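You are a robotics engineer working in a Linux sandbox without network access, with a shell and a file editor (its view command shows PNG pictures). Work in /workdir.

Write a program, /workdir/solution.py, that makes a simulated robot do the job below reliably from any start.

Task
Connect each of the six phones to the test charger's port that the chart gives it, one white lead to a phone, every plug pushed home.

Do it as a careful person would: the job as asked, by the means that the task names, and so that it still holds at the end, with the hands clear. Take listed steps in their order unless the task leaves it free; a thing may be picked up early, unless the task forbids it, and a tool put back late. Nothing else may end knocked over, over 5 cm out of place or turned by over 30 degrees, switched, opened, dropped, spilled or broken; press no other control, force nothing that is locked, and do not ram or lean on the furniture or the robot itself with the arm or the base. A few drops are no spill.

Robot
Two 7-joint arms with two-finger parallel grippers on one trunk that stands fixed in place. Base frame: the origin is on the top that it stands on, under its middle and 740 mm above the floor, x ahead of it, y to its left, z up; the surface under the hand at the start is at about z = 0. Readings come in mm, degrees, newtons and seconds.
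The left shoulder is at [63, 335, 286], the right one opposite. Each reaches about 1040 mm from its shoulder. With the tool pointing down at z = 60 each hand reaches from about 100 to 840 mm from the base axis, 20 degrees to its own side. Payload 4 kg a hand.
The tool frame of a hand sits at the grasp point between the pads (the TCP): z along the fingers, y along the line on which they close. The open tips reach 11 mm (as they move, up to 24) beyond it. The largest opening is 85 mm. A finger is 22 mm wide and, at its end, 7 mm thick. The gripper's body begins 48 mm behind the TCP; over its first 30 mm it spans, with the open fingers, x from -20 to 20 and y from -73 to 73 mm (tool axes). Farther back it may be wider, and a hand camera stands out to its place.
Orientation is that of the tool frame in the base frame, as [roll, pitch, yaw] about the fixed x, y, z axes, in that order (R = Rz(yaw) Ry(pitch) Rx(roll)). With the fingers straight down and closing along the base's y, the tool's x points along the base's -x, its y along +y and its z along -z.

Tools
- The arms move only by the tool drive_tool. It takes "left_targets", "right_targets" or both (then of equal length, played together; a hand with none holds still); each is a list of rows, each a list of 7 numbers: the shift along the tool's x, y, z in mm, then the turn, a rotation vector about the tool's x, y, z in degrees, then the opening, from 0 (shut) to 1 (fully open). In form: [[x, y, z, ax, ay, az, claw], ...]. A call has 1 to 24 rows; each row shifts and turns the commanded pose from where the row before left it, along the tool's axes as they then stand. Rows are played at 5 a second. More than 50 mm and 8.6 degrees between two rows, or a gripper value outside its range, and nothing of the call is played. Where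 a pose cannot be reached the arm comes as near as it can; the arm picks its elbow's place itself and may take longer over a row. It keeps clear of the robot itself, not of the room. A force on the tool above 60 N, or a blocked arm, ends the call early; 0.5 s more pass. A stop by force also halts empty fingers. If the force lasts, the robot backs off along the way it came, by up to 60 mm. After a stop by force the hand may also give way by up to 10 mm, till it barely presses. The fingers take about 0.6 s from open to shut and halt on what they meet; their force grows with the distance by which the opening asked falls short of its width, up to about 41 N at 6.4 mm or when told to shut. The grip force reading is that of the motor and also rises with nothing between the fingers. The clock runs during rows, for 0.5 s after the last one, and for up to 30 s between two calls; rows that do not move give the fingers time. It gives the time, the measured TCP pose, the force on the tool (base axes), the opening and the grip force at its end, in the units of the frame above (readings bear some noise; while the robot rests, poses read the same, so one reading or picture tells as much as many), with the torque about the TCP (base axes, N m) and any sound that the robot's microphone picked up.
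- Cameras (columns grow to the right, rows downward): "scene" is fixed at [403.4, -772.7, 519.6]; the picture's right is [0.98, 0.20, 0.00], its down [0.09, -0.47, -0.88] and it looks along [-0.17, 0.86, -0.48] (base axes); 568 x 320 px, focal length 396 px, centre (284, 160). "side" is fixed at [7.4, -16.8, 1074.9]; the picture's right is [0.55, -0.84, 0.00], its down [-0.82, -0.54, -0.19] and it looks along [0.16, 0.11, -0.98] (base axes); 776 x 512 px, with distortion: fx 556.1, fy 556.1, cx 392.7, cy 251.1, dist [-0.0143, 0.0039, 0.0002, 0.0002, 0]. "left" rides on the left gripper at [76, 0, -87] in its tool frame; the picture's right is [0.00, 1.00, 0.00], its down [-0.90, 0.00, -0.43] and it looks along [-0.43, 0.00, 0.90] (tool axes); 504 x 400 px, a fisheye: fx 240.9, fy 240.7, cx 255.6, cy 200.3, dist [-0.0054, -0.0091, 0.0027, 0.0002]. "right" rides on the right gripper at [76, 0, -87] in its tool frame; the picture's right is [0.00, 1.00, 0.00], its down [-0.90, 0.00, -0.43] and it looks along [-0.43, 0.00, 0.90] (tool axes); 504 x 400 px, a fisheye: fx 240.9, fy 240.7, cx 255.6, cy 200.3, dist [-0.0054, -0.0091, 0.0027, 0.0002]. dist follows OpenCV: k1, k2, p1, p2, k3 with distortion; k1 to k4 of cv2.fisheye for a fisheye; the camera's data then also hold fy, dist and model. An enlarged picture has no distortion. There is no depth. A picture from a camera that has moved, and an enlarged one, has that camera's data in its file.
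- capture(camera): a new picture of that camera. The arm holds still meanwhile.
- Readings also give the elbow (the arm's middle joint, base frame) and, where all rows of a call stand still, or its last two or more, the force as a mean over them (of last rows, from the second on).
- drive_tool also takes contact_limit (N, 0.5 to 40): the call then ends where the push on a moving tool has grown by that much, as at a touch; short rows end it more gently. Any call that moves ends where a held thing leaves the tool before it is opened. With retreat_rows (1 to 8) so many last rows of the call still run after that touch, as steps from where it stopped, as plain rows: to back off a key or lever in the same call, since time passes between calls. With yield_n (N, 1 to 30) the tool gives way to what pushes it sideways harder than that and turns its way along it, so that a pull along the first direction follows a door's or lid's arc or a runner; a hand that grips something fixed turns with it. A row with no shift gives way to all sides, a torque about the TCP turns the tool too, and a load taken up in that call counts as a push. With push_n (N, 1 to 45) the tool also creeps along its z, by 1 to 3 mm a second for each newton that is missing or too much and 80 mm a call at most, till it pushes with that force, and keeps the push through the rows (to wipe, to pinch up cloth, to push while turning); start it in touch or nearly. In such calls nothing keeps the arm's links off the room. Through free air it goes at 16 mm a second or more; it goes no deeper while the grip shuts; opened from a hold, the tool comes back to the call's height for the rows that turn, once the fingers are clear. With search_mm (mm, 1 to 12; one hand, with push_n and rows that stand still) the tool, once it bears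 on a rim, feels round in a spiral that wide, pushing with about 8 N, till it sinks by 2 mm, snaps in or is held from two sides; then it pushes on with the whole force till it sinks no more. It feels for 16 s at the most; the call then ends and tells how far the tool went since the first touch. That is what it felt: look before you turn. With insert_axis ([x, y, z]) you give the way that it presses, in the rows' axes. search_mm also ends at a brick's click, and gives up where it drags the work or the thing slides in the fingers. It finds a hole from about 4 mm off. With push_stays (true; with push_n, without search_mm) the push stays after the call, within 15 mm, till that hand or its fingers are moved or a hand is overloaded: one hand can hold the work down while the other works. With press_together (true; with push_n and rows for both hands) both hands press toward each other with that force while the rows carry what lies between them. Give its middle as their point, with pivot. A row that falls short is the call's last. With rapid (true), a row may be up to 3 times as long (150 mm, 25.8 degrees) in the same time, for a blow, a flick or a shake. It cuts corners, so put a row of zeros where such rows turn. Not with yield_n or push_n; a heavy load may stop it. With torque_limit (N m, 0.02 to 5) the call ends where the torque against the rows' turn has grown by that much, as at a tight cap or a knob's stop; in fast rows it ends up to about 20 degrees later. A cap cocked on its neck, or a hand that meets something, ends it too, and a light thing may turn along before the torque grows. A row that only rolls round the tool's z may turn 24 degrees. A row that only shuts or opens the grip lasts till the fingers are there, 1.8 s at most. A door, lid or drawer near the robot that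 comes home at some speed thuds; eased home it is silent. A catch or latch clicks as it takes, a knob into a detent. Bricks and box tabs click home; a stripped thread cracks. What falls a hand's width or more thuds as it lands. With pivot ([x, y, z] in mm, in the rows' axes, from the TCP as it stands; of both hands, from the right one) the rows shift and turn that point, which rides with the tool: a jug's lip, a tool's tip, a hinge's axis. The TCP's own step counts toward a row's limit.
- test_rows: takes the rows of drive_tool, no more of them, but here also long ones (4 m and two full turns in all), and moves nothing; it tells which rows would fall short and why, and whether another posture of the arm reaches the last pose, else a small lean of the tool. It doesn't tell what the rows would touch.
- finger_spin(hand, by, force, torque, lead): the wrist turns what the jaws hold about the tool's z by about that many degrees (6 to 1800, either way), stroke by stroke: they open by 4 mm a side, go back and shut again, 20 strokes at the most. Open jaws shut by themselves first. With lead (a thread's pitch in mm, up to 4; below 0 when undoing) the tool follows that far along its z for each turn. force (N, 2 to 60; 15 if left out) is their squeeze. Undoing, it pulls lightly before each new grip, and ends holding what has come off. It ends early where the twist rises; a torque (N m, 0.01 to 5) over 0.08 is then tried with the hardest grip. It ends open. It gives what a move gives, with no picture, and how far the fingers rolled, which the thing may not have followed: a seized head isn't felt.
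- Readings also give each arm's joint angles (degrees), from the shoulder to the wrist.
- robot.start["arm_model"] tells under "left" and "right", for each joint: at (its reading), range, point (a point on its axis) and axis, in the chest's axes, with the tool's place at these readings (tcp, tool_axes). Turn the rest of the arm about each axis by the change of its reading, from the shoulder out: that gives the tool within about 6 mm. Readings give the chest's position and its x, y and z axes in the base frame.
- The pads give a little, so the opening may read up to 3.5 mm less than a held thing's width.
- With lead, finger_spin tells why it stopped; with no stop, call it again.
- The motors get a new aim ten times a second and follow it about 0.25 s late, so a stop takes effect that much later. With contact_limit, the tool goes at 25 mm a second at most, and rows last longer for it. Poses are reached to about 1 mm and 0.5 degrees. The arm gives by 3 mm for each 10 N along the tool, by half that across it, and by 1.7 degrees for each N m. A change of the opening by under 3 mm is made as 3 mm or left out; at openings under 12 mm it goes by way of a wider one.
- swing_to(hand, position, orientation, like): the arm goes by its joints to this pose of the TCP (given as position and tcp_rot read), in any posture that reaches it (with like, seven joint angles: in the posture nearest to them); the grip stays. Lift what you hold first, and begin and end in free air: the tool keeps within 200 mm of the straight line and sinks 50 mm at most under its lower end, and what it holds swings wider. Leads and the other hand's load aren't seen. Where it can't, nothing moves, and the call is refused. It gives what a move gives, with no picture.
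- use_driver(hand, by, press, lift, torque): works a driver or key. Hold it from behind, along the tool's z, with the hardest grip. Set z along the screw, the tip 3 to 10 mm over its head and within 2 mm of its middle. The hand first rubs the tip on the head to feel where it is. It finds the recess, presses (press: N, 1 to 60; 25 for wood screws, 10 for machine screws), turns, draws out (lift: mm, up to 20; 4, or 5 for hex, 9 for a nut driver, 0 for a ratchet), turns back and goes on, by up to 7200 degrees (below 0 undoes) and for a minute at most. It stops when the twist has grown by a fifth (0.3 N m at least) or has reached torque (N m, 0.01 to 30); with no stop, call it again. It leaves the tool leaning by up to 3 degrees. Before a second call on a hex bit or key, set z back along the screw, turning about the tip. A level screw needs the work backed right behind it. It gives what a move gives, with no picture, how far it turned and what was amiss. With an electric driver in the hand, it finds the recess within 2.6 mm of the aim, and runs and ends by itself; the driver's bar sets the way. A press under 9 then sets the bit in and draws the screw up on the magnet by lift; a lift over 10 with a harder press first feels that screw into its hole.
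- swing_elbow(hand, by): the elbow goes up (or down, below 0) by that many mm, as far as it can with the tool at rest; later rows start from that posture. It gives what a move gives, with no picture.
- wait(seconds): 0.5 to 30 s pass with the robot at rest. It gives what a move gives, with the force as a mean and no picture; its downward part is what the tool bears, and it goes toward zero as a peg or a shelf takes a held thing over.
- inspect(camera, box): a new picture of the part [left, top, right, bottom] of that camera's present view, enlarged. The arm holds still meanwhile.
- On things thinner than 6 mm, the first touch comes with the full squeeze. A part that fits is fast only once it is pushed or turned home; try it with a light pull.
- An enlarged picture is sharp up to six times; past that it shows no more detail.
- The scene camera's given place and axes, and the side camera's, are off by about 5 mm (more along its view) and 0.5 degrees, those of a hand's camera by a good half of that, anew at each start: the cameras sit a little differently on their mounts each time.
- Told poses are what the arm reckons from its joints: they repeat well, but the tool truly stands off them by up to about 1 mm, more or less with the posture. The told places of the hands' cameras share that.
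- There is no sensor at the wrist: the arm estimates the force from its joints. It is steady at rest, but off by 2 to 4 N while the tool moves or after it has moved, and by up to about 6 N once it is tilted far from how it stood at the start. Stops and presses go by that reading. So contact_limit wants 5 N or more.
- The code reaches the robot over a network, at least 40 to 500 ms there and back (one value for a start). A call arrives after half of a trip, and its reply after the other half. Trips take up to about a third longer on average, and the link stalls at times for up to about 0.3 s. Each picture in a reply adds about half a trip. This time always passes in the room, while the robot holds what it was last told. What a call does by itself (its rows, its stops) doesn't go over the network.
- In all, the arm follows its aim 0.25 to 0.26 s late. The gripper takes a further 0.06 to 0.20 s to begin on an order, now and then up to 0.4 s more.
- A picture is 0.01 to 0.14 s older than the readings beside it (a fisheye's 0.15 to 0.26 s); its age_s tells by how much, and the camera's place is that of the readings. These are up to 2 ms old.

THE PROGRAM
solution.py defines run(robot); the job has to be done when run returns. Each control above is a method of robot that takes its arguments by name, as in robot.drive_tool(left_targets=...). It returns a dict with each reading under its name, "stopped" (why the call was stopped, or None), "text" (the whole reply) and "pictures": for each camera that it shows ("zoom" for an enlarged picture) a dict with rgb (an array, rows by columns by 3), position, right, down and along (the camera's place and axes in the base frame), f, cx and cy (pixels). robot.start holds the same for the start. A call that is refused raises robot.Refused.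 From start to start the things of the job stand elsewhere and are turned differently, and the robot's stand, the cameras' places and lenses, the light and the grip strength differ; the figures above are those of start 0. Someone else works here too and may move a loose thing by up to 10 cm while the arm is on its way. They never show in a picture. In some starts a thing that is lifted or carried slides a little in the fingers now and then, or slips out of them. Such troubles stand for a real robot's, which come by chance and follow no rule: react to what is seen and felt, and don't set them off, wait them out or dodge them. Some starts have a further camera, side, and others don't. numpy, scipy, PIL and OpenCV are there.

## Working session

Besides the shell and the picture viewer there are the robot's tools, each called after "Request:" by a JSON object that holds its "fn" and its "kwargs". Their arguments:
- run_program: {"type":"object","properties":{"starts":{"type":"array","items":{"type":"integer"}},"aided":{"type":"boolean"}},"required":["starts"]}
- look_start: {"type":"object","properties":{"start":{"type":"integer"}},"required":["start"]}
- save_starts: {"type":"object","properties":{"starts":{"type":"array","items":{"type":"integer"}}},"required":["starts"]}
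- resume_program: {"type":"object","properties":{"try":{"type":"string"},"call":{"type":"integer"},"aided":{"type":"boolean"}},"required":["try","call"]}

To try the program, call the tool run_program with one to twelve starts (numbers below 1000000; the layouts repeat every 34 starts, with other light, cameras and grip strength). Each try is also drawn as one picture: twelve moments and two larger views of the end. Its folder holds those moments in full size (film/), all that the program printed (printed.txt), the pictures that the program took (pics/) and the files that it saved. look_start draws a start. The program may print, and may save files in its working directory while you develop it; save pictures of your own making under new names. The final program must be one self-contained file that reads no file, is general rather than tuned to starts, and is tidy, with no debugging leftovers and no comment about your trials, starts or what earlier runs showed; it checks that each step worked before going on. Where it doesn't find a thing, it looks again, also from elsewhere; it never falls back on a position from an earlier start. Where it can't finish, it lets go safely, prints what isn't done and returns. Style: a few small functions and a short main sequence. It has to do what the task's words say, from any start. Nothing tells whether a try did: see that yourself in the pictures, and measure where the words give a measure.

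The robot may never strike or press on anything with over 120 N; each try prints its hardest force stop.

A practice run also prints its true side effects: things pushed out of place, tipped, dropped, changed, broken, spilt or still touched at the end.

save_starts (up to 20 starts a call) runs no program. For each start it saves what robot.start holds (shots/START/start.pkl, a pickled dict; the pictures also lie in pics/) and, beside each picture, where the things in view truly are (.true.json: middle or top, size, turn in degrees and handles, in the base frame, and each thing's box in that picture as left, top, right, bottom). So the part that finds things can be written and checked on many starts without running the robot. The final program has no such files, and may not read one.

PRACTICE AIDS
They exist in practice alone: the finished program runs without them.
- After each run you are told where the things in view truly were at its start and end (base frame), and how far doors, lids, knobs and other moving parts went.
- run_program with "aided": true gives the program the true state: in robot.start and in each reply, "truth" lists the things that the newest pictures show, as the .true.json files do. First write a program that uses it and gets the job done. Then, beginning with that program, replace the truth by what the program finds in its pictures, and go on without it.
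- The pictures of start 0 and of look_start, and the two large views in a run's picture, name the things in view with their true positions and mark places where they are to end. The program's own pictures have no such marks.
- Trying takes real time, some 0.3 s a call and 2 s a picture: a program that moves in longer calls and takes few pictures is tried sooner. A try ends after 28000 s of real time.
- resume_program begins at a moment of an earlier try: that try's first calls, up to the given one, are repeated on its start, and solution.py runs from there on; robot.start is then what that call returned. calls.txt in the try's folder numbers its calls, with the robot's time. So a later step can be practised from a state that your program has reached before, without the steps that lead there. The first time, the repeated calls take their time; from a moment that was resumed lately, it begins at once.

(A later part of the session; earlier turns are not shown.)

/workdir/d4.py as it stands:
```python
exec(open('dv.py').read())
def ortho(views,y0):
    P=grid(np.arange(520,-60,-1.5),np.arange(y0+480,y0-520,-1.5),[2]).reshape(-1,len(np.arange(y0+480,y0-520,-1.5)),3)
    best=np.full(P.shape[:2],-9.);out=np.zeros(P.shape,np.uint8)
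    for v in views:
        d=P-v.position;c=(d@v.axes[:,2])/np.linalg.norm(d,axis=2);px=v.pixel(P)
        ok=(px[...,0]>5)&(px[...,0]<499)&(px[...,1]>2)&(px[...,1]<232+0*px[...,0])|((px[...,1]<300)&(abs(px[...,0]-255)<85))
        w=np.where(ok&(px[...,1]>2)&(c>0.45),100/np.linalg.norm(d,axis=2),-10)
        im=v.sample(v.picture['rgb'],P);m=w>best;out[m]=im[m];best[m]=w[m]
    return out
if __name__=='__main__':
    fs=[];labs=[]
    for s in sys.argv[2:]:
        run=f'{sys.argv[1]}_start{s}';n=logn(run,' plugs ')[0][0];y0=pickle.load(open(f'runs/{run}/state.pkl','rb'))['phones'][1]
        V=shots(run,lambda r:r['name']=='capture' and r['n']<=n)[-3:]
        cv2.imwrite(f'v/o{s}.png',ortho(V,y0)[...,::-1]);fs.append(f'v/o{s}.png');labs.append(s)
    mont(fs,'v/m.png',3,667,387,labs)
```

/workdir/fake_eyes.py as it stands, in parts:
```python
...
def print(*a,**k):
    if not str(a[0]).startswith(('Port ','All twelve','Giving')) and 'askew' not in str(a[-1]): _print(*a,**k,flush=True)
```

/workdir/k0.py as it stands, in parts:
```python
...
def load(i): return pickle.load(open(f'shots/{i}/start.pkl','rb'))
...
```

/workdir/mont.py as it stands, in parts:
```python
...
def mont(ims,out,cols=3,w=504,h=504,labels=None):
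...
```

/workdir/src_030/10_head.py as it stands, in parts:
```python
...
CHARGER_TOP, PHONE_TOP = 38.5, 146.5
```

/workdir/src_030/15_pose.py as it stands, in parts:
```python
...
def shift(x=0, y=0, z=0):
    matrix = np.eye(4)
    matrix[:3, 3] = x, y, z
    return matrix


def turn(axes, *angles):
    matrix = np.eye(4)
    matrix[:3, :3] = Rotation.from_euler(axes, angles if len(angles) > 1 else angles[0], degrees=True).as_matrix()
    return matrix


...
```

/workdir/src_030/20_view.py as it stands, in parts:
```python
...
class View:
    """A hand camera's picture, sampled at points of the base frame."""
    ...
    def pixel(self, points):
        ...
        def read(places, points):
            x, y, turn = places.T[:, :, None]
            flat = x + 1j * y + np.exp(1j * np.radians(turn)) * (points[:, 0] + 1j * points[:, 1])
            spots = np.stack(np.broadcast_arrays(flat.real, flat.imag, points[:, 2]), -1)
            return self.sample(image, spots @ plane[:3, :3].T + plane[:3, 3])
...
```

```bash
cd /workdir; cat src/30_arm.py src/40_robot.py
```

```text
# ---------------------------------------------------------------- postures

UPPER_ARM, FOREARM, HAND = 421, 314.5, 309.5
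SHOULDER = {LEFT: np.array([60, 335, 286]), RIGHT: np.array([60, -335, 286])}
SENSE = {LEFT: np.array([-1, 1, 1, 1, 1, 1, 1]), RIGHT: np.array([1, 1, -1, 1, -1, 1, -1])}
JOINT_LIMITS = np.array([175, 126, 175, 145, 175, 117, 175])
JOINT_MARGINS = np.array([10, 10, 10, 2, 10, 6, 10])
# Balls (x, y, z, radius) in the tool frame that enclose the wrist, the hand and its camera.
HAND_BALLS = np.array([[0, 0, -255, 47], [0, 0, -200, 47], [0, 0, -150, 47], [0, 0, -105, 45], [-30, 0, -100, 27],
                       [50, 0, -98, 27], [78, 0, -98, 27], [0, 45, -68, 20], [0, -45, -68, 20], [0, 0, -25, 22],
                       [0, 12, 5, 12], [0, -12, 5, 12]])


def chain(side, joints):
    """For postures in rows: the joints' places and axes, and the tool's place and axes."""
    place, axes = np.tile(SHOULDER[side], (len(joints), 1)), np.tile(np.eye(3), (len(joints), 1, 1))
    places, hinges = [], []
    for joint, length in enumerate((0, 0, UPPER_ARM, 0, FOREARM, 0, HAND)):
        hinge = np.eye(3)[2 - joint % 2] * SENSE[side][joint]
        places.append(place)
        hinges.append(axes @ hinge)
        axes = axes @ Rotation.from_rotvec(joints[:, joint, None] * hinge, degrees=True).as_matrix()
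        place = place + length * axes[:, :, 2]
    return np.stack(places, 1), np.stack(hinges, 1), place, axes * [-1, -1, 1]


def postures(side, goal):
    """Joint angles that put the tool at a pose, for all the places of the elbow."""
    wrist = goal[:3, 3] - HAND * goal[:3, 2] - SHOULDER[side]
    reach = np.linalg.norm(wrist)
    if not UPPER_ARM - FOREARM < reach < UPPER_ARM + FOREARM:
        return np.zeros((0, 7))
    along = (UPPER_ARM ** 2 + reach ** 2 - FOREARM ** 2) / (2 * reach)
    up = np.cross(np.cross(wrist, [0, 0, 1]), wrist)
    up *= np.sqrt(UPPER_ARM ** 2 - along ** 2) / np.linalg.norm(up)
    swivels = Rotation.from_rotvec(np.outer(np.arange(-88, 90, 5), wrist / reach), degrees=True)
    upper = (wrist * along / reach + swivels.apply(up)) / UPPER_ARM
    lower = (wrist - upper * UPPER_ARM) / FOREARM
    bend = np.arccos(upper[0] @ lower[0])
    hinge = np.cross(upper, lower) / np.sin(bend)
    frames = [Rotation.from_matrix(np.stack([np.cross(hinge, link), hinge, link], -1)) for link in (upper, lower)]
    last = frames[1].inv() * Rotation.from_matrix(goal[:3, :3] * [-1, -1, 1])
    angles = np.degrees(np.c_[frames[0].as_euler("ZYZ"), np.full(len(upper), bend), last.as_euler("ZYZ")])
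    for first in (0, 4):
        flipped = angles.copy()
        flipped[:, first:first + 3] = angles[:, first:first + 3] * [1, -1, 1] + [180, 0, 180]
        angles = np.vstack([angles, flipped])
    angles = (angles * SENSE[side] + 180) % 360 - 180
    return angles[(abs(angles) < JOINT_LIMITS - JOINT_MARGINS).all(1)]


def follow(side, joints, goal):
    """Where postures come to when the tool takes a short step to a pose, moving the joints least."""
    for _ in range(3):
        places, hinges, place, axes = chain(side, joints)
        error = np.c_[goal[:3, 3] - place, 1000 * Rotation.from_matrix(goal[:3, :3] @ axes.swapaxes(1, 2)).as_rotvec()]
        rates = np.concatenate([np.cross(hinges, place[:, None] - places), 1000 * hinges], 2)
        change = rates @ np.linalg.solve(rates.swapaxes(1, 2) @ rates + 10 * np.eye(6), error[..., None])
        joints = joints + np.degrees(change[..., 0])
    return joints, (np.linalg.norm(error, axis=1) < 3) & (abs(joints) < JOINT_LIMITS - JOINT_MARGINS).all(1)


def balls(side, joints):
    """For postures in rows, the middles of balls that enclose the arm; and their radii."""
    places, _, place, axes = chain(side, joints)
    links = [places[:, a] + (places[:, b] - places[:, a]) * part for a, b in ((0, 3), (3, 5)) for part in np.arange(2, 9) / 8]
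    hand = place[:, None] + HAND_BALLS[:, :3] @ axes.swapaxes(1, 2)
    return np.concatenate([np.stack(links, 1), hand], 1), np.r_[[52] * 7, [47] * 7, HAND_BALLS[:, 3]]


def base(side):
    return np.linspace(SHOULDER[side] * [1, 1, 0], SHOULDER[side], 6)


def furniture(phones, ports):
    """Boxes (lowest corner, highest corner) that the arms have to keep out of."""
    (x, y), far = phones[:2], 3000
    return np.array([
        [[-far, -far, -far], [far, far, -20]],  # table
        [[-far, y + 475, -far], [far, far, far]],  # left wall
        [[-far, -far, -far], [-190, far, far]],  # behind the robot
        [[x + 270, -far, -far], [far, far, far]],  # front wall
        [[x + 80, y - 280, 0], [far, y + 280, 150]], [[x + 150, y - 280, 0], [far, y + 280, 275]],  # chart
        [[x + 20, -far, 0], [far, y - 280, 130]],  # bottles and cards
        [[x - 255, y - 660, 0], [x + 20, y - 410, 33]],  # caddy
        [[x - 6, y - 235, 0], [x + 6, y + 235, PHONE_TOP]], [[x - 18, y - 245, 0], [x + 18, y + 245, 45]],  # rack
        [[-100, -28, 0], [85, 28, 75]], [[-100, -30, 0], [10, 30, 1100]],  # the camera's pole
        *([port - [35, 31, CHARGER_TOP], port + [35, 31, 0]] for port in ports)])


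def arch(port, phone):
    """The box round a finished cord, which rises from its sockets and bows to the left."""
    return [np.minimum(port, phone) - [60, 30, CHARGER_TOP], np.maximum(port, phone) + [40, 90, 90]]


def box_gaps(boxes, middles, radii):
    outside = np.maximum(boxes[:, 0] - middles[:, :, None], middles[:, :, None] - boxes[:, 1])
    return np.linalg.norm(np.maximum(outside, 0), axis=3).min(2, initial=np.inf) - radii


class Planner:
    """Finds ways for an arm: out of the furniture, off the other arm's balls, and as far as can be clear of arches."""

    def __init__(self, side, joints, boxes, arches, others, farthest):
        self.side, self.joints, self.farthest = side, joints, farthest
        self.boxes, self.arches, self.others = boxes, arches, others

    def gaps(self, joints):
        middles, radii = balls(self.side, joints)
        apart = np.linalg.norm(middles[:, :, None] - self.others[:, :3], axis=3) - self.others[:, 3]
        trunk = np.concatenate([middles[:, :4], np.tile(base(self.side), (len(joints), 1, 1))], 1)
        own = np.linalg.norm(middles[:, -12:, None] - trunk[:, None], axis=3).min(2) - 50 - radii[-12:]
        return np.c_[own, box_gaps(self.boxes, middles, radii), apart.min(2) - radii]

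    def snarl(self, joints):
        return crowding(np.maximum(box_gaps(self.arches, *balls(self.side, joints)), 0))

    def starts(self, goals, starts=None):
        """Postures for the first goal from which the tool can go straight on through the rest, and their costs."""
        starts = ends = postures(self.side, goals[0]) if starts is None else starts
        costs = np.zeros((len(starts), 2))
        for step in steps(goals[0], goals):
            if not len(starts):
                break
            ends, reached = follow(self.side, ends, step)
            gaps = self.gaps(ends)[:, :-8]  # the hands themselves may meet
            strain = 2 * np.maximum(abs(ends) - JOINT_LIMITS + 25, 0).sum(1)
            costs = np.maximum(costs, np.c_[crowding(gaps) + strain, self.snarl(ends)])
            starts, ends, costs = (part[reached & (gaps.min(1) > 0)] for part in (starts, ends, costs))
        return starts, costs.sum(1)

    def swing_costs(self, vias, ends, room):
        """The costs of swings by the joints through one posture to another, for those in rows that leave enough room."""
        here, there = chain(self.side, self.joints[None])[2], chain(self.side, ends)[2]
        costs, closest = 0, np.minimum(np.minimum(self.gaps(self.joints[None]), self.gaps(ends)) - 3, room)
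        for part in np.linspace(0.05, 0.95, 19):
            between = vias + (self.joints - vias) * max(1 - 2 * part, 0) + (ends - vias) * max(2 * part - 1, 0)
            tools, gaps = chain(self.side, between)[2], self.gaps(between)
            astray = np.linalg.norm(tools - here - (there - here) * part, axis=1)
            sunk = np.maximum(np.minimum(here, there) - tools, 0)[:, 2]
            beyond = np.maximum(tools[:, 0] - self.farthest, 0)
            costs += crowding(gaps) + self.snarl(between) + (astray / 40) ** 2 + (sunk / 15) ** 2 + (beyond / 8) ** 2
            costs[(gaps < closest)[:, :-8].any(1)] = np.inf
        return costs / 8 + (abs(vias - self.joints).max(1) + abs(ends - vias).max(1)) / 5

    def route(self, goals, attempt):
        """Postures to swing through to the first goal, or none; later attempts take more and more of a detour."""
        ends, costs = self.starts(goals)
        if not len(ends):
            return []
        costs += abs(ends[:, 0:6:2]).sum(1) / 4 - chain(self.side, ends)[0][:, 3, 2] / 5
        random, order = np.random.default_rng(attempt), np.argsort(costs + abs(ends - self.joints).max(1) / 5)
        tried = np.r_[order[:0 if attempt else 60], random.choice(order[:20 * attempt + 20], 250)]
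        detours = random.normal(size=(len(tried), 7)) * np.r_[[0] * (len(tried) - 250), np.linspace(5 * attempt + 5, 45, 250)][:, None]
        vias = np.clip((self.joints + ends[tried]) / 2 + detours, 3 - JOINT_LIMITS, JOINT_LIMITS - 3)
        costs = costs[tried] + self.swing_costs(vias, ends[tried], 25 - 7 * attempt) + 15 * detours.any(1)
        best = costs.argmin()
        if np.isinf(costs[best]):
            return []
        if detours[best].any():
            return self.stages(self.joints, vias[best]) + self.stages(vias[best], ends[tried[best]])
        return self.stages(self.joints, ends[tried[best]])

    def stages(self, start, end):
        """Cuts a swing into parts, each of which keeps the tool near a straight line."""
        tools = chain(self.side, np.linspace(start, end, 13))[2]
        astray = np.linalg.norm(tools - np.linspace(tools[0], tools[-1], 13), axis=1).max()
        if astray < 160 and tools[:, 2].min() > tools[[0, -1], 2].min() - 35:
            return [end]
        return self.stages(start, (start + end) / 2) + self.stages((start + end) / 2, end)


def crowding(gaps):
    return 60 * np.exp(-gaps / 20).sum(1)


def obstacle(side, joints):
    """Balls (x, y, z, radius) that enclose an arm: six for its base, then the rest."""
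    middles, radii = balls(side, joints[None])
    return np.c_[np.vstack([base(side), middles[0]]), np.r_[[48] * 6, radii]]


def within_reach(side, goal):
    """The goal, with the hand leaning out from the shoulder if it is far away."""
    wrist = goal[:3, 3] - HAND * goal[:3, 2] - SHOULDER[side]
    bearing, lean = np.degrees(np.arctan2(wrist[1], wrist[0])), np.clip((np.linalg.norm(wrist) - 600) / 5, 0, 30)
    return shift(*goal[:3, 3]) @ turn("ZYZ", bearing, -lean, -bearing) @ shift(*-goal[:3, 3]) @ goal


# ---------------------------------------------------------------- the robot

PARKED = {LEFT: pose(520, 335, 520, 0, 45), RIGHT: pose(420, -335, 420, 0, 20)}
LANE = 265  # the x of the free strip before the charger, where the hands meet
WIDE, THICK, TIP = 13, 8, 7  # a plug's body, and the length of its tip
ANY = 2000  # farther than any move
AJAR = 0.4  # an opening that leaves some room on either side of a plug


class Trouble(Exception):
    """A step did not work."""


class Bench:
    """The robot, its newest readings, and what it has found and done on the bench."""

    def __init__(self, robot):
        self.robot, self.readings = robot, robot.start
        self.left, self.right = Arm(self, LEFT), Arm(self, RIGHT)
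        self.arms = {LEFT: self.left, RIGHT: self.right}
        self.phones = np.array([400, max(self.left.tool[1, 3] - 380, 0), 0])  # as near as the walls can be
        self.charger = self.pairs = None
        self.plugged = [0] * 6  # for each port, how many plugs of its lead are home
        self.lying = []  # the plugs that were last seen on the table
        self.missed = []  # those that the fingers have failed to get
        self.sounds = []  # a plug goes home with a snap, and comes out with a pop

    def call(self, control, may_stop=False, **arguments):
        reply = getattr(self.robot, control)(**arguments)
        self.sounds += re.findall(r"\b(snap|pop)\b", reply["text"].partition("heard:")[2])
        if "left_position" in reply:
            self.readings = reply
        if reply["stopped"] and not may_stop:
            raise Trouble(reply["stopped"])
        return reply

    def port(self, number):
        x, y, yaw = self.charger
        return shift(x, y, CHARGER_TOP) @ turn("Z", yaw) @ shift(y=PORTS[number])

    def phone(self, port):
        x, y, yaw = self.phones
        return shift(x, y, PHONE_TOP) @ turn("Z", yaw) @ shift(y=PHONES[self.pairs[port]])

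    def boxes(self):
        ports = [] if self.charger is None else [self.port(number)[:3, 3] for number in range(6)]
        arches = [arch(ports[port], self.phone(port)[:3, 3]) for port in range(6) if self.plugged[port] == 2]
        plugs = [self.phone(port)[:3, 3] + [[-5, -8, 0], [5, 8, 45]] for port in range(6) if self.plugged[port] == 2]
        return np.array([*furniture(self.phones, ports), *plugs]), np.reshape(arches, (-1, 2, 3))


class Arm:
    """An arm with its hand and camera."""

    def __init__(self, bench, side):
        self.bench, self.side, self.claw = bench, side, 1.0
        self.grip = np.eye(4)  # the pose in the tool of the plug that it holds
        camera = np.eye(4)
        camera[:3] = np.column_stack([bench.readings["pictures"][side][key] for key in ("right", "down", "along", "position")])
        self.mount = np.linalg.solve(self.tool, camera)

    def read(self, name):
        return np.array(self.bench.readings[f"{self.side}_{name}"])

    @property
    def other(self):
        return self.bench.left if self.side == RIGHT else self.bench.right

    @property
    def tool(self):
        return shift(*self.read("position")) @ turn("xyz", *self.read("tcp_rot"))

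    @property
    def holds(self):
        return self.claw == 0 and THICK - 1.5 < self.read("opening") < WIDE + 4

    @property
    def across(self):
        """Across which of a plug's sizes the fingers are shut, if they lie flat on its body."""
        opening = self.read("opening")
        return WIDE if -1.1 < opening - WIDE < 0.7 else THICK if -1.1 < opening - THICK < 0.1 else None

    @property
    def twist(self):
        """How far a held plug is likely to be twisted from lying with its width between the fingers."""
        return 90 * (self.read("opening") < THICK + 2.5)

    def drive(self, *goals, stride=40, **options):
        """Goes through the goals in straight lines; returns whether it was stopped on the way."""
        path = steps(self.tool, goals, stride)
        moves = [np.linalg.solve(start, end) for start, end in zip([self.tool] + path, path)]
        rows = [[*move[:3, 3].tolist(), *Rotation.from_matrix(move[:3, :3]).as_rotvec(degrees=True).tolist(), self.claw]
                for move in moves]
        return any(self.bench.call("drive_tool", **{f"{self.side}_targets": rows[first:first + 24]}, **options)["stopped"]
                   for first in range(0, len(rows), 24))

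    def set_claw(self, claw):
        if claw != self.claw:
            self.claw = claw
            self.drive(self.tool, self.tool)

    def planner(self, alone=False):
        """A planner for the arm; a lead that hangs from its hand is kept away from the phones."""
        others = obstacle(self.other.side, self.other.read("joint angles"))[:6 if alone else None]
        return Planner(self.side, self.read("joint angles"), *self.bench.boxes(), others, LANE + 35 if self.holds else np.inf)

    def can_drive(self, *goals):
        return len(self.planner().starts([self.tool, *goals], self.read("joint angles")[None])[0]) > 0

    def swing(self, joints, goal=None):
        """Swings to a posture; in two halves, if the robot finds no way for the whole."""
        _, _, (place,), (axes,) = chain(self.side, joints[None])
        if goal is not None:
            place, axes = goal[:3, 3], goal[:3, :3]
        try:
            self.bench.call("swing_to", hand=self.side, position=place.tolist(), like=joints.tolist(),
                            orientation=Rotation.from_matrix(axes).as_euler("xyz", degrees=True).tolist())
        except self.bench.robot.Refused:
            if abs(joints - self.read("joint angles")).max() < 25:
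                raise
            self.swing((joints + self.read("joint angles")) / 2)
            self.swing(joints, goal)

    def go(self, *goals, near=90):
        """Goes to the first goal, in a posture from which the rest can be reached in straight lines.

        A goal that is near is itself reached in a straight line, if that can be done.
        """
        if len(steps(self.tool, goals[:1], 15)) <= near / 15 and self.can_drive(*goals):
            return self.drive(goals[0])
        for attempt in range(4):
            route = self.planner().route(goals, attempt)
            with suppress(self.bench.robot.Refused):
                for joints in route:
                    self.swing(joints, goals[0] if joints is route[-1] else None)
                if route:
                    return
        raise Trouble(f"the {self.side} arm has no way to {goals[0][:3, 3].round()}")

    def park(self):
        if not np.allclose(self.tool, PARKED[self.side], atol=5):
            self.go(PARKED[self.side])

    def grasp(self):
        """Shuts the fingers on a plug; if they get none, opens them and backs off."""
        self.set_claw(0)
        note("closed", self.side, self.read("opening"))
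        if not self.holds:
            self.let_go(60)
            raise Trouble(f"the {self.side} hand did not get the plug")

    def let_go(self, back):
        self.set_claw(AJAR)
        self.drive(self.tool @ shift(z=-back))

    def look(self, box=None):
        reply = self.bench.call("inspect", camera=self.side, box=box) if box else self.bench.call("capture", camera=self.side)
        return View(reply["pictures"]["zoom" if box else self.side], self.tool @ self.mount)
```

```bash
cd /workdir; sed -n 1,330p src/50_job.py
```

```text
# ---------------------------------------------------------------- finding the way about

def calibrate(arm):
    """Corrects the place of a hand's camera, by a look at its open fingers."""
    error, fit = camera_error(arm.look([136, 140, 376, 380]), arm.tool)
    note("calibrate", arm.side, error, fit)
    if fit > 3:
        arm.mount = shift(*error) @ arm.mount


def survey(bench):
    """Finds the phones, the charger, and which phone the chart gives each port."""
    bench.left.park()
    y = 100
    for other in (100, 0, 200, 250, 50):
        bench.right.go(pose(330, y, 300, 180, -42))
        view = bench.right.look()
        phones, phones_fit, colours = find_phones(view)
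        chart_fit, chart = find_chart(view, phones)
        charger, charger_fit = find_charger(view, phones - [100, 0, 0])
        note("survey", phones, phones_fit, chart_fit, charger, charger_fit)
        middle = min(phones[1], 250)
        if abs(middle - y) < 60 and phones_fit > 1.3 and chart_fit > 0.6 and charger_fit > 1.1:
            bench.phones, bench.charger, bench.pairs = phones, charger, pair_up(chart, colours)
            return
        y = middle if abs(middle - y) >= 60 else other
    raise Trouble("the phones, the chart and the charger were not all found")


def alike(plug, other, distance, angle):
    return np.linalg.norm(plug[:2] - other[:2]) < distance and abs((plug[2] - other[2] + 180) % 360 - 180) < angle


def lying(bench, view, reach, thing=PLUG):
    """The plugs, or the pieces of cord, on the table near the middle of a view."""
    x, y = view.position[:2]
    return find_lying(view, thing, (max(x - reach, 20), min(x + reach, bench.phones[0] + 30)), (y - reach, y + reach))


def misses(bench, plug):
    return sum(alike(plug, missed, 15, 40) for missed in bench.missed)


def looks(bench):
    """Views of the table, one after another; the first three show nearly all of it."""
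    left, right, y = bench.left, bench.right, bench.phones[1]
    for arm, spot in [(left, pose(280, y + 190, 260, 0)), (right, pose(230, min(y + 190, 260), 220, 90)),
                      (right, pose(230, y - 190, 220, -90)), (right, pose(260, min(y, 200), 260, 0)),
                      (right, pose(330, -150, 260, -90, 10)), (left, pose(300, y + 130, 260, -90, -25))]:
        arm.other.park()
        arm.go(spot)
        arm.set_claw(1)
        yield arm.look()


# ---------------------------------------------------------------- taking a lead from the table

# A style of grip: what speaks against it; how far ahead of the plug's middle it lies; how the hand is turned and tilted.
Style = namedtuple("Style", "penalty side ahead flip tilt skew", defaults=(0, 0, 0))
LIFTING = [Style(0, RIGHT, 14), Style(250, LEFT, -12), Style(250, LEFT, -12, 180)]
REGAINING = [Style(0, LEFT, -12, flip) for flip in (0, 180)]
DRAGGING = [Style(900 + 3 * abs(tilt) + 2 * abs(skew), side, 0, flip, tilt, skew)
            for side in (LEFT, RIGHT) for flip, tilt, skew in grid([0, 180], [0, 20, -20, 35, -35], [0, 35, -35])]


def twins(plugs):
    """The leads that lie folded in a U: pairs of plugs side by side, first the left one as their tips point."""
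    return [(plug, other) for plug in plugs for other in plugs
            if alike(np.r_[plug[:2] - 42 * turn("Z", plug[2])[:2, 1], plug[2]], other, 8, 12)]


def leg(plug):
    """Points from a folded lead's plug back to its bend."""
    return plug[:2] - np.arange(-20, 186, 5)[:, None] * turn("Z", plug[2])[:2, 0]


def penalty(bench, plug, plugs):
    """What speaks against taking a lead by this plug now.

    Leads on the left and near the charger come first, since finished cords will arch over them; a stray one there
    may even lie on a port.  A lead whose bend lies across another lead would carry that one along.  And a finished
    cord bows to the left, away from the free sockets, if the phone gets the left plug of the two.
    """
    def crossed(points):
        return np.exp(-(cdist(points, others).min(initial=np.inf) / 10) ** 2)

    pairs = twins(plugs)
    own = next((pair for pair in pairs if any(plug is end for end in pair)), [plug])
    x, y, _ = np.mean(own, 0) - bench.charger
    cost = 1500 * misses(bench, plug) - 5 * x - 4000 * (y > 0)
    if len(own) == 1:
        return cost + 700 - 1500 * (x > -80)
    others = np.reshape([leg(end) for pair in pairs if pair is not own for end in pair], (-1, 2))
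    bend = np.linspace(leg(own[0])[-6:], leg(own[1])[-6:], 9).reshape(-1, 2)
    return cost + 3000 * crossed(bend) + 700 * crossed(leg(plug)) + 150 * (plug is own[1])


def way_up(plug, style):
    """The grip on a lying plug and the way up from it, by the lane; a lead that is lifted comes clear of the table."""
    grip = (shift(*plug[:2]) @ pose(0, 0, 0, plug[2] + 180) @ shift(-style.ahead)
            @ turn("ZY", style.flip + style.skew, style.tilt) @ shift(11 * np.sign(style.tilt), 0, -24.3))
    if style in REGAINING:
        return [grip, above(grip, 100), above(grip, 140)]
    x, y = np.clip([LANE, SHOULDER[style.side][1] * 0.4 + 115] - grip[:2, 3], -120, 120)
    ways = [(x, y / 3, 180), (x, y, 380 if style in LIFTING else 260)]
    return [grip, above(grip, 100), *(within_reach(style.side, shift(*way) @ grip) for way in ways)]


def down_and_up(plug, style):
    path = way_up(plug, style)
    return path[:0:-1] + path


def cheapest(bench, plugs, penalties, styles):
    """The plug and the style with the lowest penalties, counting also how little room they leave the arm.

    No way is taken that puts the hand right among the finished cords.
    """
    planners = {side: arm.planner(alone=True) for side, arm in bench.arms.items()}
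    ways = [(cost + style.penalty + 400 * (style.side == LEFT and plug[1] < -200), plug, style)
            for plug, cost in zip(plugs, penalties) for style in styles]
    best, lowest = None, np.inf
    for cost, plug, style in sorted(ways, key=lambda way: way[0]):
        if cost < lowest:
            cramped = min(planners[style.side].starts(down_and_up(plug, style))[1], default=np.inf)
            if cramped < min(lowest - cost, 680):
                best, lowest = (plug, style), cost + cramped
    return best


def back_out(arm, place, style, why):
    """Takes the open hand up from the table the way it came, and fails."""
    arm.set_claw(AJAR)
    arm.drive(above(arm.tool, 20), *way_up(place, style)[1:])
    raise Trouble(why)


def hover(arm, place, style, thing=PLUG):
    """Brings the open fingers over a thing on the table; returns a close view, and where the thing lies in it."""
    arm.bench.missed.append(place)
    grip, *lift = way_up(place, style)
    arm.other.park()
    arm.set_claw(AJAR)
    arm.go(*down_and_up(place, style))
    arm.drive(*lift[-2::-1], above(grip, 60))
    view = arm.look()
    seen, fit = fit_lying(view, thing, place, [14, 14, 24], [7, 7, 6])
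    note("pick", place, [seen], fit, tuple(style), run_up(view, seen, style.ahead))
    if fit < thing.enough - 0.05 or not arm.can_drive(*way_up(seen, style)[:2]):
        back_out(arm, place, style, "it no longer lies there")
    return view, seen


def pick(arm, place, style):
    """Takes a plug from the table and lifts its lead, or else drags it to where it can be lifted.

    The fingers land where the table is bare, and slide up to the plug.
    """
    view, plug = hover(arm, place, style)
    grip, *lift = way_up(plug, style)
    landing = grip
    if style in LIFTING:
        arm.claw, landing = 0.26, shift(*run_up(view, plug, style.ahead)) @ grip
    arm.drive(above(landing, 15))
    if not arm.drive(landing, grip, stride=8, contact_limit=30, may_stop=True):
        arm.set_claw(0)
    note("closed", arm.side, arm.read("opening"), arm.read("contact_force"))
    if not arm.holds:
        back_out(arm, place, style, "the fingers did not get the plug")
    arm.bench.missed.pop()
    if style in DRAGGING or style in LIFTING and not arm.across:
        return drag(arm, plug, 50)
    arm.grip = np.linalg.solve(grip, shift(*plug[:2], 4) @ turn("ZYZ", plug[2], 90, 180))
    arm.drive(*lift, stride=25)


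def drag(arm, place, least, lift=8):
    """Lifts what the fingers hold a bit, draws it some way over the table to where it can be taken, and lets go."""
    def path(way):
        return [above(arm.tool, lift), above(shift(*way) @ arm.tool, 8), above(shift(*way) @ arm.tool, 1)]

    ways = [way for way in grid(range(-150, 151, 50), range(-150, 151, 50), [0])
            if np.linalg.norm(way) >= least and place[0] + way[0] < arm.bench.charger[0] - 70
            and arm.can_drive(*path(way), above(path(way)[-1], 100))]
    best = cheapest(arm.bench, [place + way for way in ways], [np.linalg.norm(way) / 4 for way in ways], LIFTING)
    note("drag", best, lift)
    if not best or not arm.across:
        arm.bench.missed.append(best[0] if best else place)
    if best:
        arm.drive(*path(best[0] - place), stride=20, contact_limit=12, may_stop=True)
    arm.set_claw(AJAR)
    arm.drive(above(arm.tool, 100))


def spread(bench, views, plugs, tries):
    """Pulls a lead aside by the topmost strand of its cord, to part plugs that lie too close to be seen or taken."""
    cords = [cord for view in views for cord in lying(bench, view, 300, CORD)]
    penalties = [500 * misses(bench, cord) + 600 * (sum(alike(cord, other, 15, 20) for other in cords) == 1)
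                 + 2 * sum(abs(np.linalg.norm(cord[:2] - plug[:2]) - 140) for plug in plugs) for cord in cords]
    best = cheapest(bench, cords, penalties, DRAGGING)
    if not best:
        raise Trouble("no lead was found within reach")
    arm = bench.arms[best[1].side]
    _, cord = hover(arm, *best, CORD)
    for height in (21, 14, 7, 0):
        arm.set_claw(0.22)
        arm.drive(above(way_up(cord, best[1])[0], height), stride=15, contact_limit=20, may_stop=True)
        arm.set_claw(0)
        note("closed on cord", height, arm.read("opening"))
        if arm.read("opening") > 0.8:  # a cord is soft, and may be held although the fingers seem to be shut
            break
    drag(arm, cord, 120, 220 if tries % 2 and arm.can_drive(above(arm.tool, 220)) else 8)


def take_lead(bench, port, tries):
    """Leaves a lead hanging from a hand by one plug, or at least lays one out better."""
    views, plugs, best = [], [], None
    for view in looks(bench):
        views.append(view)
        plugs += [new for new in lying(bench, view, 300) if not any(alike(new, old, 12, 25) for old in plugs)]
        if len(views) >= 3:
            best = cheapest(bench, plugs, [penalty(bench, plug, plugs) for plug in plugs], LIFTING + DRAGGING)
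        if best and not misses(bench, best[0]):
            break
    note("plugs", len(views), [plug.round() for plug in plugs])
    bench.lying = plugs
    if not best or misses(bench, best[0]) and tries % 2 == 0:
        return spread(bench, views, best[:1] if best else [], tries)
    pick(bench.arms[best[1].side], *best)


def regain_second_plug(bench, port, tries):
    """The left hand picks up a lead's second plug, which has fallen to the table."""
    left, spot = bench.left, catch_spot(bench, port)[:3, 3]
    bench.right.park()
    left.set_claw(1)
    left.go(pose(LANE, spot[1] + (0, 80, -80)[tries % 3], 300, 0))
    plugs = lying(bench, left.look(), 250)
    plugs = [plug for plug in plugs if np.linalg.norm(plug[:2] - bench.phone(port)[:2, 3]) < 350
             and not any(alike(plug, old, 15, 25) for old in bench.lying)]
    note("regain", plugs)
    best = cheapest(bench, plugs, [1000 * misses(bench, plug) + np.linalg.norm(plug[:2] - spot[:2]) for plug in plugs], REGAINING)
    if not best:
        raise Trouble("the second plug was not found within reach")
    pick(left, *best)


def put_down(bench, port=None, tries=0):
    """Lays what the hands hold on the table, drawing it out along the lane."""
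    for arm in (bench.right, bench.left):
        if arm.holds:
            if not arm.other.holds:
                arm.other.park()
            x, y, z = arm.tool[:3, 3]
            over = shift(LANE - 30 - x) @ arm.tool
            downs = [shift(0, slant * (z - height) * np.sign(100 - y), height - z) @ over
                     for height, slant in grid([50, 100, 150], [0.7, 0.3])]
            arm.drive(*next(([over, down] for down in downs if arm.can_drive(over, down)), []), stride=25)
            arm.let_go(70)


# ---------------------------------------------------------------- from hand to hand

ACROSS = shift(14, 0, 17) @ turn("YZ", -90, 180)  # a plug in the right hand, which holds it across its front
BEHIND = 23  # how far behind a plug's middle the left hand takes it
SEATED = 12  # how high a plug's middle stands over its socket when it is home
FINGERS = [196, 160, 316, 280]  # the part of a hand camera's picture that shows what lies between the fingers
GIVING = pose(LANE, 160, 455, 90, 60) @ shift(-14, 0, -20)  # where the right hand offers a lead's first plug
FIRST_SIDE, SECOND_SIDE = (1, -1, 0), (-1, 1, 0)  # where the left hand best has its camera as it takes each plug


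def seated(socket, yaw):
    """The pose in which the left hand has a plug home in a socket."""
    return socket @ pose(0, 0, SEATED + BEHIND, yaw)


def catch_spot(bench, port):
    """Where a lead's second plug hangs to be caught, and waits while the first is plugged in."""
    return shift(LANE, min(bench.phone(port)[1, 3], bench.port(port)[1, 3]) - 40, 125) @ pose(0, 0, 0, 0)


def catching(plug):
    """The right hand's pose on a hanging plug; it comes from the right."""
    return plug @ turn("Z", 90) @ np.linalg.inv(ACROSS)


def hanging(bench, port, yaw, offsets=(0, 0, 0)):
    """The left hand's pose in which its lead hangs down to be caught, if its lower plug hangs off by so much."""
    return within_reach(LEFT, catch_spot(bench, port) @ turn("Z", -yaw) @ shift(*np.subtract([40, 0, -345], offsets)))


def overlap(hand, plug):
    """How far a hand's fingertips reach beyond a plug's middle, toward its tip."""
    return (grid([-11, 11], [-14, 14], [24], [1]) @ np.linalg.solve(plug, hand).T)[:, 2].max()


def askew(arm):
    """Whether the left hand holds its plug too badly to push it home."""
    x, _, depth = arm.grip[:3, 3]
    return abs(x) > 4.5 or depth > BEHIND + 5 or abs(arm.grip[0, 2]) > 0.18 or abs(arm.read("opening") - WIDE) > 0.9


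def find_between(arm, frame):
    """The offsets from a frame of the plug between a hand's fingers, as both hands' cameras show it."""
    views = [hand.look(FINGERS) for hand in arm.bench.arms.values()]
    offsets, fit = locate_plug(views, frame, (11, 1.5, 12, 2, 40, 0 if arm.across else 90), arm.twist)
    note("held by", arm.side, arm.read("opening"), offsets, fit)
    return offsets if fit > 0.42 else [0, 0, 0, 0, 0, arm.twist]


def take_over(bench, side, *then):
    """The left hand takes the right hand's plug from behind, across its width; the cord slips in between its fingers."""
    def approach(offsets):
        offsets = np.maximum(offsets, [-99, -99, -99, -99, -8, -180])  # the cameras must not meet
        hand = facing(moved(frame, offsets), side) @ shift(z=-BEHIND)
        hand = hand @ shift(z=min(2 - overlap(hand, frame), 0))
        path = [hand @ shift(x, 0, z) for x, z in ((25, -70), (25, -20), (12, -6), (0, 0))]
        left.go(path[0], hand, *then)
        return path

    left, right, frame = bench.left, bench.right, bench.right.tool @ ACROSS
    left.set_claw(AJAR)
    approach([0, 0, 0, 0, 0, right.twist])
    offsets = find_between(right, frame)
    left.drive(*approach(offsets)[1:], stride=20)
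    left.grasp()
    plug = np.linalg.solve(left.tool, moved(frame, offsets))
    left.grip = shift(plug[0, 3], 0, plug[2, 3]) @ turn("Y", np.degrees(np.arcsin(plug[0, 2])))
```

```bash
cd /workdir; sed -n 330,604p src/50_job.py; cat dev_tail.py
```

```text
    left.grip = shift(plug[0, 3], 0, plug[2, 3]) @ turn("Y", np.degrees(np.arcsin(plug[0, 2])))
    right.set_claw(AJAR)


def pass_first_plug(bench, port, tries):
    if not np.allclose(bench.right.tool, GIVING, atol=10):
        bench.left.park()
        bench.right.go(GIVING, GIVING @ shift(z=-90))
    take_over(bench, FIRST_SIDE)
    bench.right.let_go(90)


def pass_second_plug(bench, port, tries):
    home = seated(bench.port(port), 180)
    take_over(bench, SECOND_SIDE, above(home, 70), home, within_reach(LEFT, above(home, 200)))
    bench.right.let_go(180)


def pass_back(bench, port, tries):
    """The right hand takes the left hand's plug crosswise, so that it can hand it over straight."""
    left, right, tethered = bench.left, bench.right, bench.plugged[port]
    if right.holds:
        left.go(shift(-60, 0, 60) @ seated(bench.phone(port), 0), near=ANY)
        left.go(hanging(bench, port, 0), near=ANY)
        right.let_go(180)
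    level = catching(catch_spot(bench, port)) if tethered else pose(LANE, 140, 360, 90, 60)
    if abs(left.grip[0, 2]) > 0.9:  # picked up from the table
        take, side = above(level, 0 if tethered else 40) @ turn("Z", -90), (0, 0, 1)
    else:
        take, side = level, SECOND_SIDE if tethered else FIRST_SIDE
    plug = facing(take @ ACROSS @ turn("Z", 90), side)
    hold = plug @ np.linalg.inv(left.grip)
    if not tethered:
        right.park()
    left.go(hold, hold @ shift(z=-70), near=ANY if tethered else 0)
    right.set_claw(AJAR)
    right.go(take @ shift(z=-110), take, *[level] * tethered)
    right.drive(take @ shift(z=-60))
    seen = moved(plug, find_between(left, plug))
    take = shift(*seen[:3, 3] - plug[:3, 3]) @ take @ shift(-np.clip(overlap(hold, seen) + 1, 0, 14))
    right.drive(take @ shift(z=-40), take, stride=20)
    right.grasp()
    left.let_go(70)
    if tethered:
        left.drive(above(left.tool, 60))
        right.drive(level)


def sight_hanging(bench, port, hand, again=False):
    """Lets the lead hang from the left hand before the right one; returns how its lower plug lies off the catch spot."""
    left, right, spot = bench.left, bench.right, catch_spot(bench, port)
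    home, grip = seated(bench.phone(port), 0), catching(spot)
    viewpoints = [grip @ shift(45, 60, -60), grip @ shift(10, 0, -55)]
    if again:
        right.drive(right.tool @ shift(z=-60))
    else:
        right.go(pose(LANE + 60, min(spot[1, 3], 160) - 200, 260, 90, 90), *viewpoints, grip, grip @ shift(z=-180))
    left.go(hand, shift(-60, 0, 60) @ home, above(home, 30), home, near=ANY if again else 90)
    right.claw, views = 1, []
    for viewpoint, settling in zip(viewpoints, (4, 0.5)):
        right.drive(viewpoint)
        bench.call("wait", seconds=settling)
        views.append(right.look([156, 120, 356, 320]))
    offsets, fit = locate_plug(views, spot, (22, 35, 18, 15, 15, 90), count=20000, held=False)
    if fit < 0.6 or abs(offsets[3:5]).max() > 14:
        offsets, fit = locate_plug(views, spot, (80, 80, 50, 60, 60, 90), count=400000, held=False)
    note("hanging at", offsets, fit)
    if fit < 0.56:
        right.drive(right.tool @ shift(z=-60))
        raise Trouble("the hanging plug was not seen")
    return offsets


def catch_second_plug(bench, port, tries):
    """The right hand takes the hanging plug across its thickness; the left hand untwists and centres it for that."""
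    right, spot, yaw = bench.right, catch_spot(bench, port), (0, 60, -60)[tries % 3]
    offsets = sight_hanging(bench, port, hanging(bench, port, yaw))
    if abs(offsets[5]) > 35 or np.linalg.norm(offsets[:3]) > 40:
        untwisted = np.clip((yaw + offsets[5] + 90) % 180 - 90, -70, 70)
        offsets = sight_hanging(bench, port, hanging(bench, port, untwisted, turn("Z", yaw)[:3, :3] @ offsets[:3]), again=True)
    upright = catching(moved(spot, [*offsets[:3], 0, 0, 0]))
    grip = catching(moved(spot, [*offsets[:3], *np.clip(offsets[3:5], [-35, -45], [0, 45]), 0]))
    if not right.can_drive(grip @ shift(z=-45), grip, upright):
        grip = upright
    right.claw = AJAR
    right.drive(grip @ shift(z=-45), grip, stride=20)
    right.grasp()
    right.drive(upright)


# ---------------------------------------------------------------- plugging in

SIGHT = [214, 178, 298, 262]  # the part of the left camera's picture that shows a held plug and its socket
CLEAR = 290  # a height of the hand at which its fingers are over the finished cords


def touch(arm, home):
    """Lowers the plug till it bears on something; returns how high over home the hand then is."""
    arm.drive(above(home, TIP - 6), contact_limit=6, may_stop=True)
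    return arm.tool[2, 3] - home[2, 3]


def sweep(arm, start, end):
    """Pushes a stray plug off a port with the tip of the held one, between two poses that would put that home."""
    arm.drive(above(start, TIP + 15), above(start, TIP + 4), above(end, TIP + 4), contact_limit=6, may_stop=True)
    arm.drive(above(arm.tool, 15))


def aim(arm, socket, yaw):
    """The pose that puts the held plug home: from a look at both, a touch beside the socket, and a close look."""
    def home(x=0, y=0):
        return socket @ pose(x, y, SEATED, yaw) @ np.linalg.inv(arm.grip)

    def measure(longer):
        arm.grip = find_held(view, tool, shift(z=longer) @ arm.grip)
        if askew(arm):
            raise Trouble("the plug sits askew in the fingers")

    arm.drive(above(seated(socket, yaw), 30))
    view, tool = arm.look(SIGHT), arm.tool
    seen, fit = find_socket(view, socket, 12)
    note("socket", seen[:3, 3], fit)
    socket, span = (seen, 4) if fit > 0.6 else (socket, 12)
    measure(0)
    if fit <= 0.6 and socket[2, 3] < PHONE_TOP:
        for y in (0, -15):
            sweep(arm, home(-45, y), home(6, y))
    arm.drive(above(home(y=-15), TIP + 8))
    measure(touch(arm, home(y=-15)) - TIP)
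    arm.drive(above(arm.tool, 2), above(home(y=12), TIP + 2), stride=10)  # brushes cords aside
    arm.drive(above(home(), TIP + 2) @ shift(-4.5), stride=10)
    socket, fit = find_socket(arm.look(SIGHT), socket, span)
    note("close", socket[:3, 3] - seen[:3, 3], fit)
    if fit <= 0.6:
        raise Trouble("the socket was not seen")
    return home()


def push_home(arm, home):
    """Sets the plug on its socket and pushes ever harder till it snaps in; less hard if its tip is not in the mouth."""
    def push(force):
        arm.drive(*[above(home, arm.tool[2, 3] - home[2, 3])] * 4, push_n=force, may_stop=True)
        note("pushed", force, (np.linalg.inv(home) @ arm.tool)[:3, 3])
        return arm.bench.sounds.count("snap") > snaps

    snaps = arm.bench.sounds.count("snap")
    arm.drive(above(home, TIP + 2), stride=10)
    arm.drive(above(home, TIP + 2))
    touch(arm, home)
    note("touch", (np.linalg.inv(home) @ arm.tool)[:3, 3])
    for force in (14, 20, 26, 32, 38):
        if push(force):
            return
        *aside, height = arm.tool[:3, 3] - home[:3, 3]
        if force >= 20 and height > TIP - 1.2 or np.linalg.norm(aside) > 3:
            break
    snap(arm)
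    if not push(5):  # it may still go in while the push is eased
        raise Trouble("the plug did not go home")


def withdraw(arm, home):
    """Takes the open hand gently up from a plug.  If the cord hangs on its knuckle, it slips out from under it."""
    for back, twist in ((0, 0), (90, 45), (50, 45), (90, 0), (50, 0)):
        low = shift(-back, -back, 50) @ home @ turn("Z", twist)
        path = [above(home, 50), low, within_reach(LEFT, above(low, CLEAR - low[2, 3]))]
        if not back or arm.can_drive(*path):
            arm.drive(path[0])
            if not arm.drive(*path[1:], stride=3, contact_limit=6, may_stop=True):
                return
            note("caught", arm.tool[:3, 3], arm.read("contact_force"))
    raise Trouble("the cord has caught on the left hand")


def plug_in(bench, port, socket, yaw):
    """Pushes the left hand's plug home, and lets go of it."""
    left = bench.left
    try:
        home = aim(left, socket, yaw)
        push_home(left, home)
    except Trouble:
        left.drive(above(left.tool, 25))
        raise
    bench.plugged[port] += 1
    left.set_claw(AJAR)
    withdraw(left, home)


def plug_phone(bench, port, tries):
    bench.left.drive(shift(-60, 0, 60) @ seated(bench.phone(port), 0))
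    plug_in(bench, port, bench.phone(port), 0)


def plug_charger(bench, port, tries):
    left = bench.left
    left.drive(above(seated(bench.port(port), 180), 70))
    charger, fit = find_charger(left.look(), bench.charger)
    note("charger", charger, fit)
    if fit > 1.2 and not alike(charger, bench.charger, 12, 5):
        bench.charger = charger
        left.drive(above(seated(bench.port(port), 180), 70))
    plug_in(bench, port, bench.port(port), 180)
    overview(bench)


# ---------------------------------------------------------------- the job

def next_step(bench, port, history):
    """The step that follows from what the hands hold; another way is taken after three failures in a row."""
    def stuck(step):
        return history[-3:] == [step] * 3

    left, right, plugged = bench.left.holds, bench.right.holds, bench.plugged[port]
    if left:
        step = plug_charger if plugged else plug_phone if right else catch_second_plug
        if stuck(pass_back) or stuck(step) and history.count(step) > 5:
            return put_down
        return pass_back if askew(bench.left) or stuck(step) else step
    if right:
        step = pass_second_plug if plugged else pass_first_plug
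        return put_down if stuck(step) else step
    return regain_second_plug if plugged else take_lead


def recover(bench):
    """After a failed step: opens the empty hands, and backs them off the table and the other hand."""
    bench.call("wait", seconds=1)
    for arm in (bench.left, bench.right):
        if not arm.holds:
            arm.set_claw(AJAR)
            if min(arm.tool[2, 3], np.linalg.norm(arm.tool[:3, 3] - arm.other.tool[:3, 3])) < 60:
                arm.let_go(70)


def connect(bench, port):
    history = []
    while bench.plugged[port] < 2:
        if len(history) == 30:
            raise Trouble("too many steps failed")
        step = next_step(bench, port, history)
        note("---", port + 1, step.__name__)
        try:
            step(bench, port, history.count(step))
        except (Trouble, bench.robot.Refused) as trouble:
            print(f"Port {port + 1}: {trouble}")
            note("TROUBLE", port + 1, step.__name__, trouble)
            recover(bench)
        history.append(step)


def clear(bench):
    """Puts down what the hands still hold, and takes them away."""
    for step in (lambda: put_down(bench), bench.left.park, bench.right.park):
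        with suppress(Trouble, bench.robot.Refused):
            step()


def run(robot):
    bench = Bench(robot)
    try:
        calibrate(bench.left)
        calibrate(bench.right)
        survey(bench)
        note(save_state(bench, 0))
        for port in sorted(range(6), key=lambda port: -catch_spot(bench, port)[1, 3]):
            connect(bench, port)
    except (Trouble, robot.Refused) as trouble:
        print(f"Giving up: {trouble}")
        note("GIVING UP", trouble)
    clear(bench)
    unfinished = [port + 1 for port in range(6) if bench.plugged[port] < 2]
    print(f"Not connected: ports {unfinished}" if unfinished else "All twelve plugs snapped home.")
    if "pop" in bench.sounds:
        print("A plug was heard to come out again, and has not been put back.")
    note("FINISHED", bench.plugged, bench.sounds.count("pop"))


# ---- dev only
import traceback, pickle, time, os
np.set_printoptions(precision=1, suppress=True, linewidth=200)
LOG = open('log.txt', 'w', buffering=1); CLOCK = [0, 0]; T0 = time.time(); REC = []
def fmt(a):
    if isinstance(a, (float, np.floating)): return f'{a:.2f}'
    if isinstance(a, np.ndarray): return '[' + ' '.join(f'{v:.1f}' if abs(v) > 1.5 else f'{v:.2f}' for v in a.ravel()) + ']'
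    if isinstance(a, (list, tuple)): return '(' + ' '.join(map(fmt, a)) + ')'
    return str(a)
def note(*a): LOG.write(f'{CLOCK[1]:3d} {CLOCK[0]:5.0f} ' + ' '.join(map(fmt, a)) + '\n')
def print(*a): pass
def snap(arm):
    if SNAPS: arm.look([206, 180, 306, 280])
def overview(bench):
    if SNAPS and 'side' in bench.robot.start['pictures']: bench.robot.capture(camera='side')
class Proxy:
    def __init__(s, r): s.r = r; s.start = r.start; s.Refused = r.Refused
    def __getattr__(s, name):
        def f(**k):
            CLOCK[1] += 1
            try: r = getattr(s.r, name)(**k)
            except s.Refused as e:
                note('  REFUSED', name, str(e)[:60], *([np.array(REC[-1][k['hand']+'_joint angles']) if REC and 'left_position' in REC[-1] else '', np.array(k['like']), np.array(k['position'])] if 'like' in k else [])); CLOCK[1] -= 1; raise
            CLOCK[0] = r.get('clock', CLOCK[0])
            REC.append(dict(n=CLOCK[1], name=name, args=k, real=time.time() - T0, **{a: b for a, b in r.items() if a not in ('pictures', 'arm_model')}))
            heard = [l for l in r['text'].split('\n') if 'heard' in l]
            if r['stopped'] and not ('contact_limit' in k or 'push_n' in k) or heard: note('  !', name, r['stopped'] if 'push_n' not in k else '', *heard)
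            if name == 'swing_to':
                d = abs(np.array(r[k['hand'] + '_joint angles']) - k['like']).max()
                if d > 30: note('  swing off like', d, np.array(k['like']), np.array(r[k['hand'] + '_joint angles']))
            if CLOCK[1] % 10 == 0: pickle.dump(REC, open('rec.pkl', 'wb'))
            return r
        return f
def save_state(bench, tag):
    pickle.dump(dict(phones=bench.phones, charger=bench.charger, pairs=bench.pairs, mounts=(bench.left.mount, bench.right.mount)), open('state.pkl', 'wb'))
def resumed(robot, path, claws=(0, 0)):
    st = pickle.load(open(path, 'rb'))
    robot.start = dict(robot.start, pictures=pickle.load(open('/workdir/shots/0/start.pkl', 'rb'))['pictures'])
    b = Bench(robot); b.phones, b.charger, b.pairs = st['phones'], st['charger'], st['pairs']
    b.left.mount, b.right.mount = st['mounts']; b.left.claw, b.right.claw = claws
    return b
_run = run
def run(robot):
    p = Proxy(robot)
    try: (DEV or _run)(p)
    except Exception: note(traceback.format_exc(limit=-4))
    note('END real', time.time() - T0); pickle.dump(REC, open('rec.pkl', 'wb'))
```

```bash
cd /workdir; cat hb.py; cat > h7.py <<'E'
exec(open('hb.py').read())
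D=pickle.load(open('v/ch.pkl','rb'))
fs=[];labs=[]
for d in D:
    if d['k']<0 and d['true'][0]<340:
        v=View(d['pic'],d['cam']);F=shift(*d['true'][:2],CHARGER_TOP)@turn('Z',d['true'][2])
        im=d['pic']['rgb'][...,::-1].copy()
        for p in v.pixel(np.array([[x,y,0] for x in(-38,29) for y in(-138,138)])@F[:3,:3].T+F[:3,3]): cv2.circle(im,tuple(int(q) for q in p),3,(0,0,255),1)
        cv2.imwrite(f'v/o{len(fs)}.png',im);fs.append(f'v/o{len(fs)}.png');labs.append(f"{d['run']} {d['true'].round()}")
print(len(fs));mont(fs[:6],'v/m.png',3,504,400,labs)
E
python3 h7.py
```

```text
exec(open('/workdir/d4.py').read().split("\nif __name__")[0])
def note(*a): pass
def benchat(run,n):
    R=rec(run);st=pickle.load(open(f'runs/{run}/state.pkl','rb'))
    last=[r for r in R if r['n']<=n and 'left_position' in r][-1]
    class Rb: start=dict(last,pictures=pickle.load(open('shots/0/start.pkl','rb'))['pictures'])
    b=Bench(Rb);b.phones,b.charger,b.pairs=st['phones'],st['charger'],st['pairs']
    for m,l in logn(run,'plug_charger'):
        if m<n and '--- ' in l: b.plugged[int(l.split()[3])-1]=2
    return b
def nums(s): return np.array(re.findall(r'-?\d+\.?\d*',s),float)
7
```

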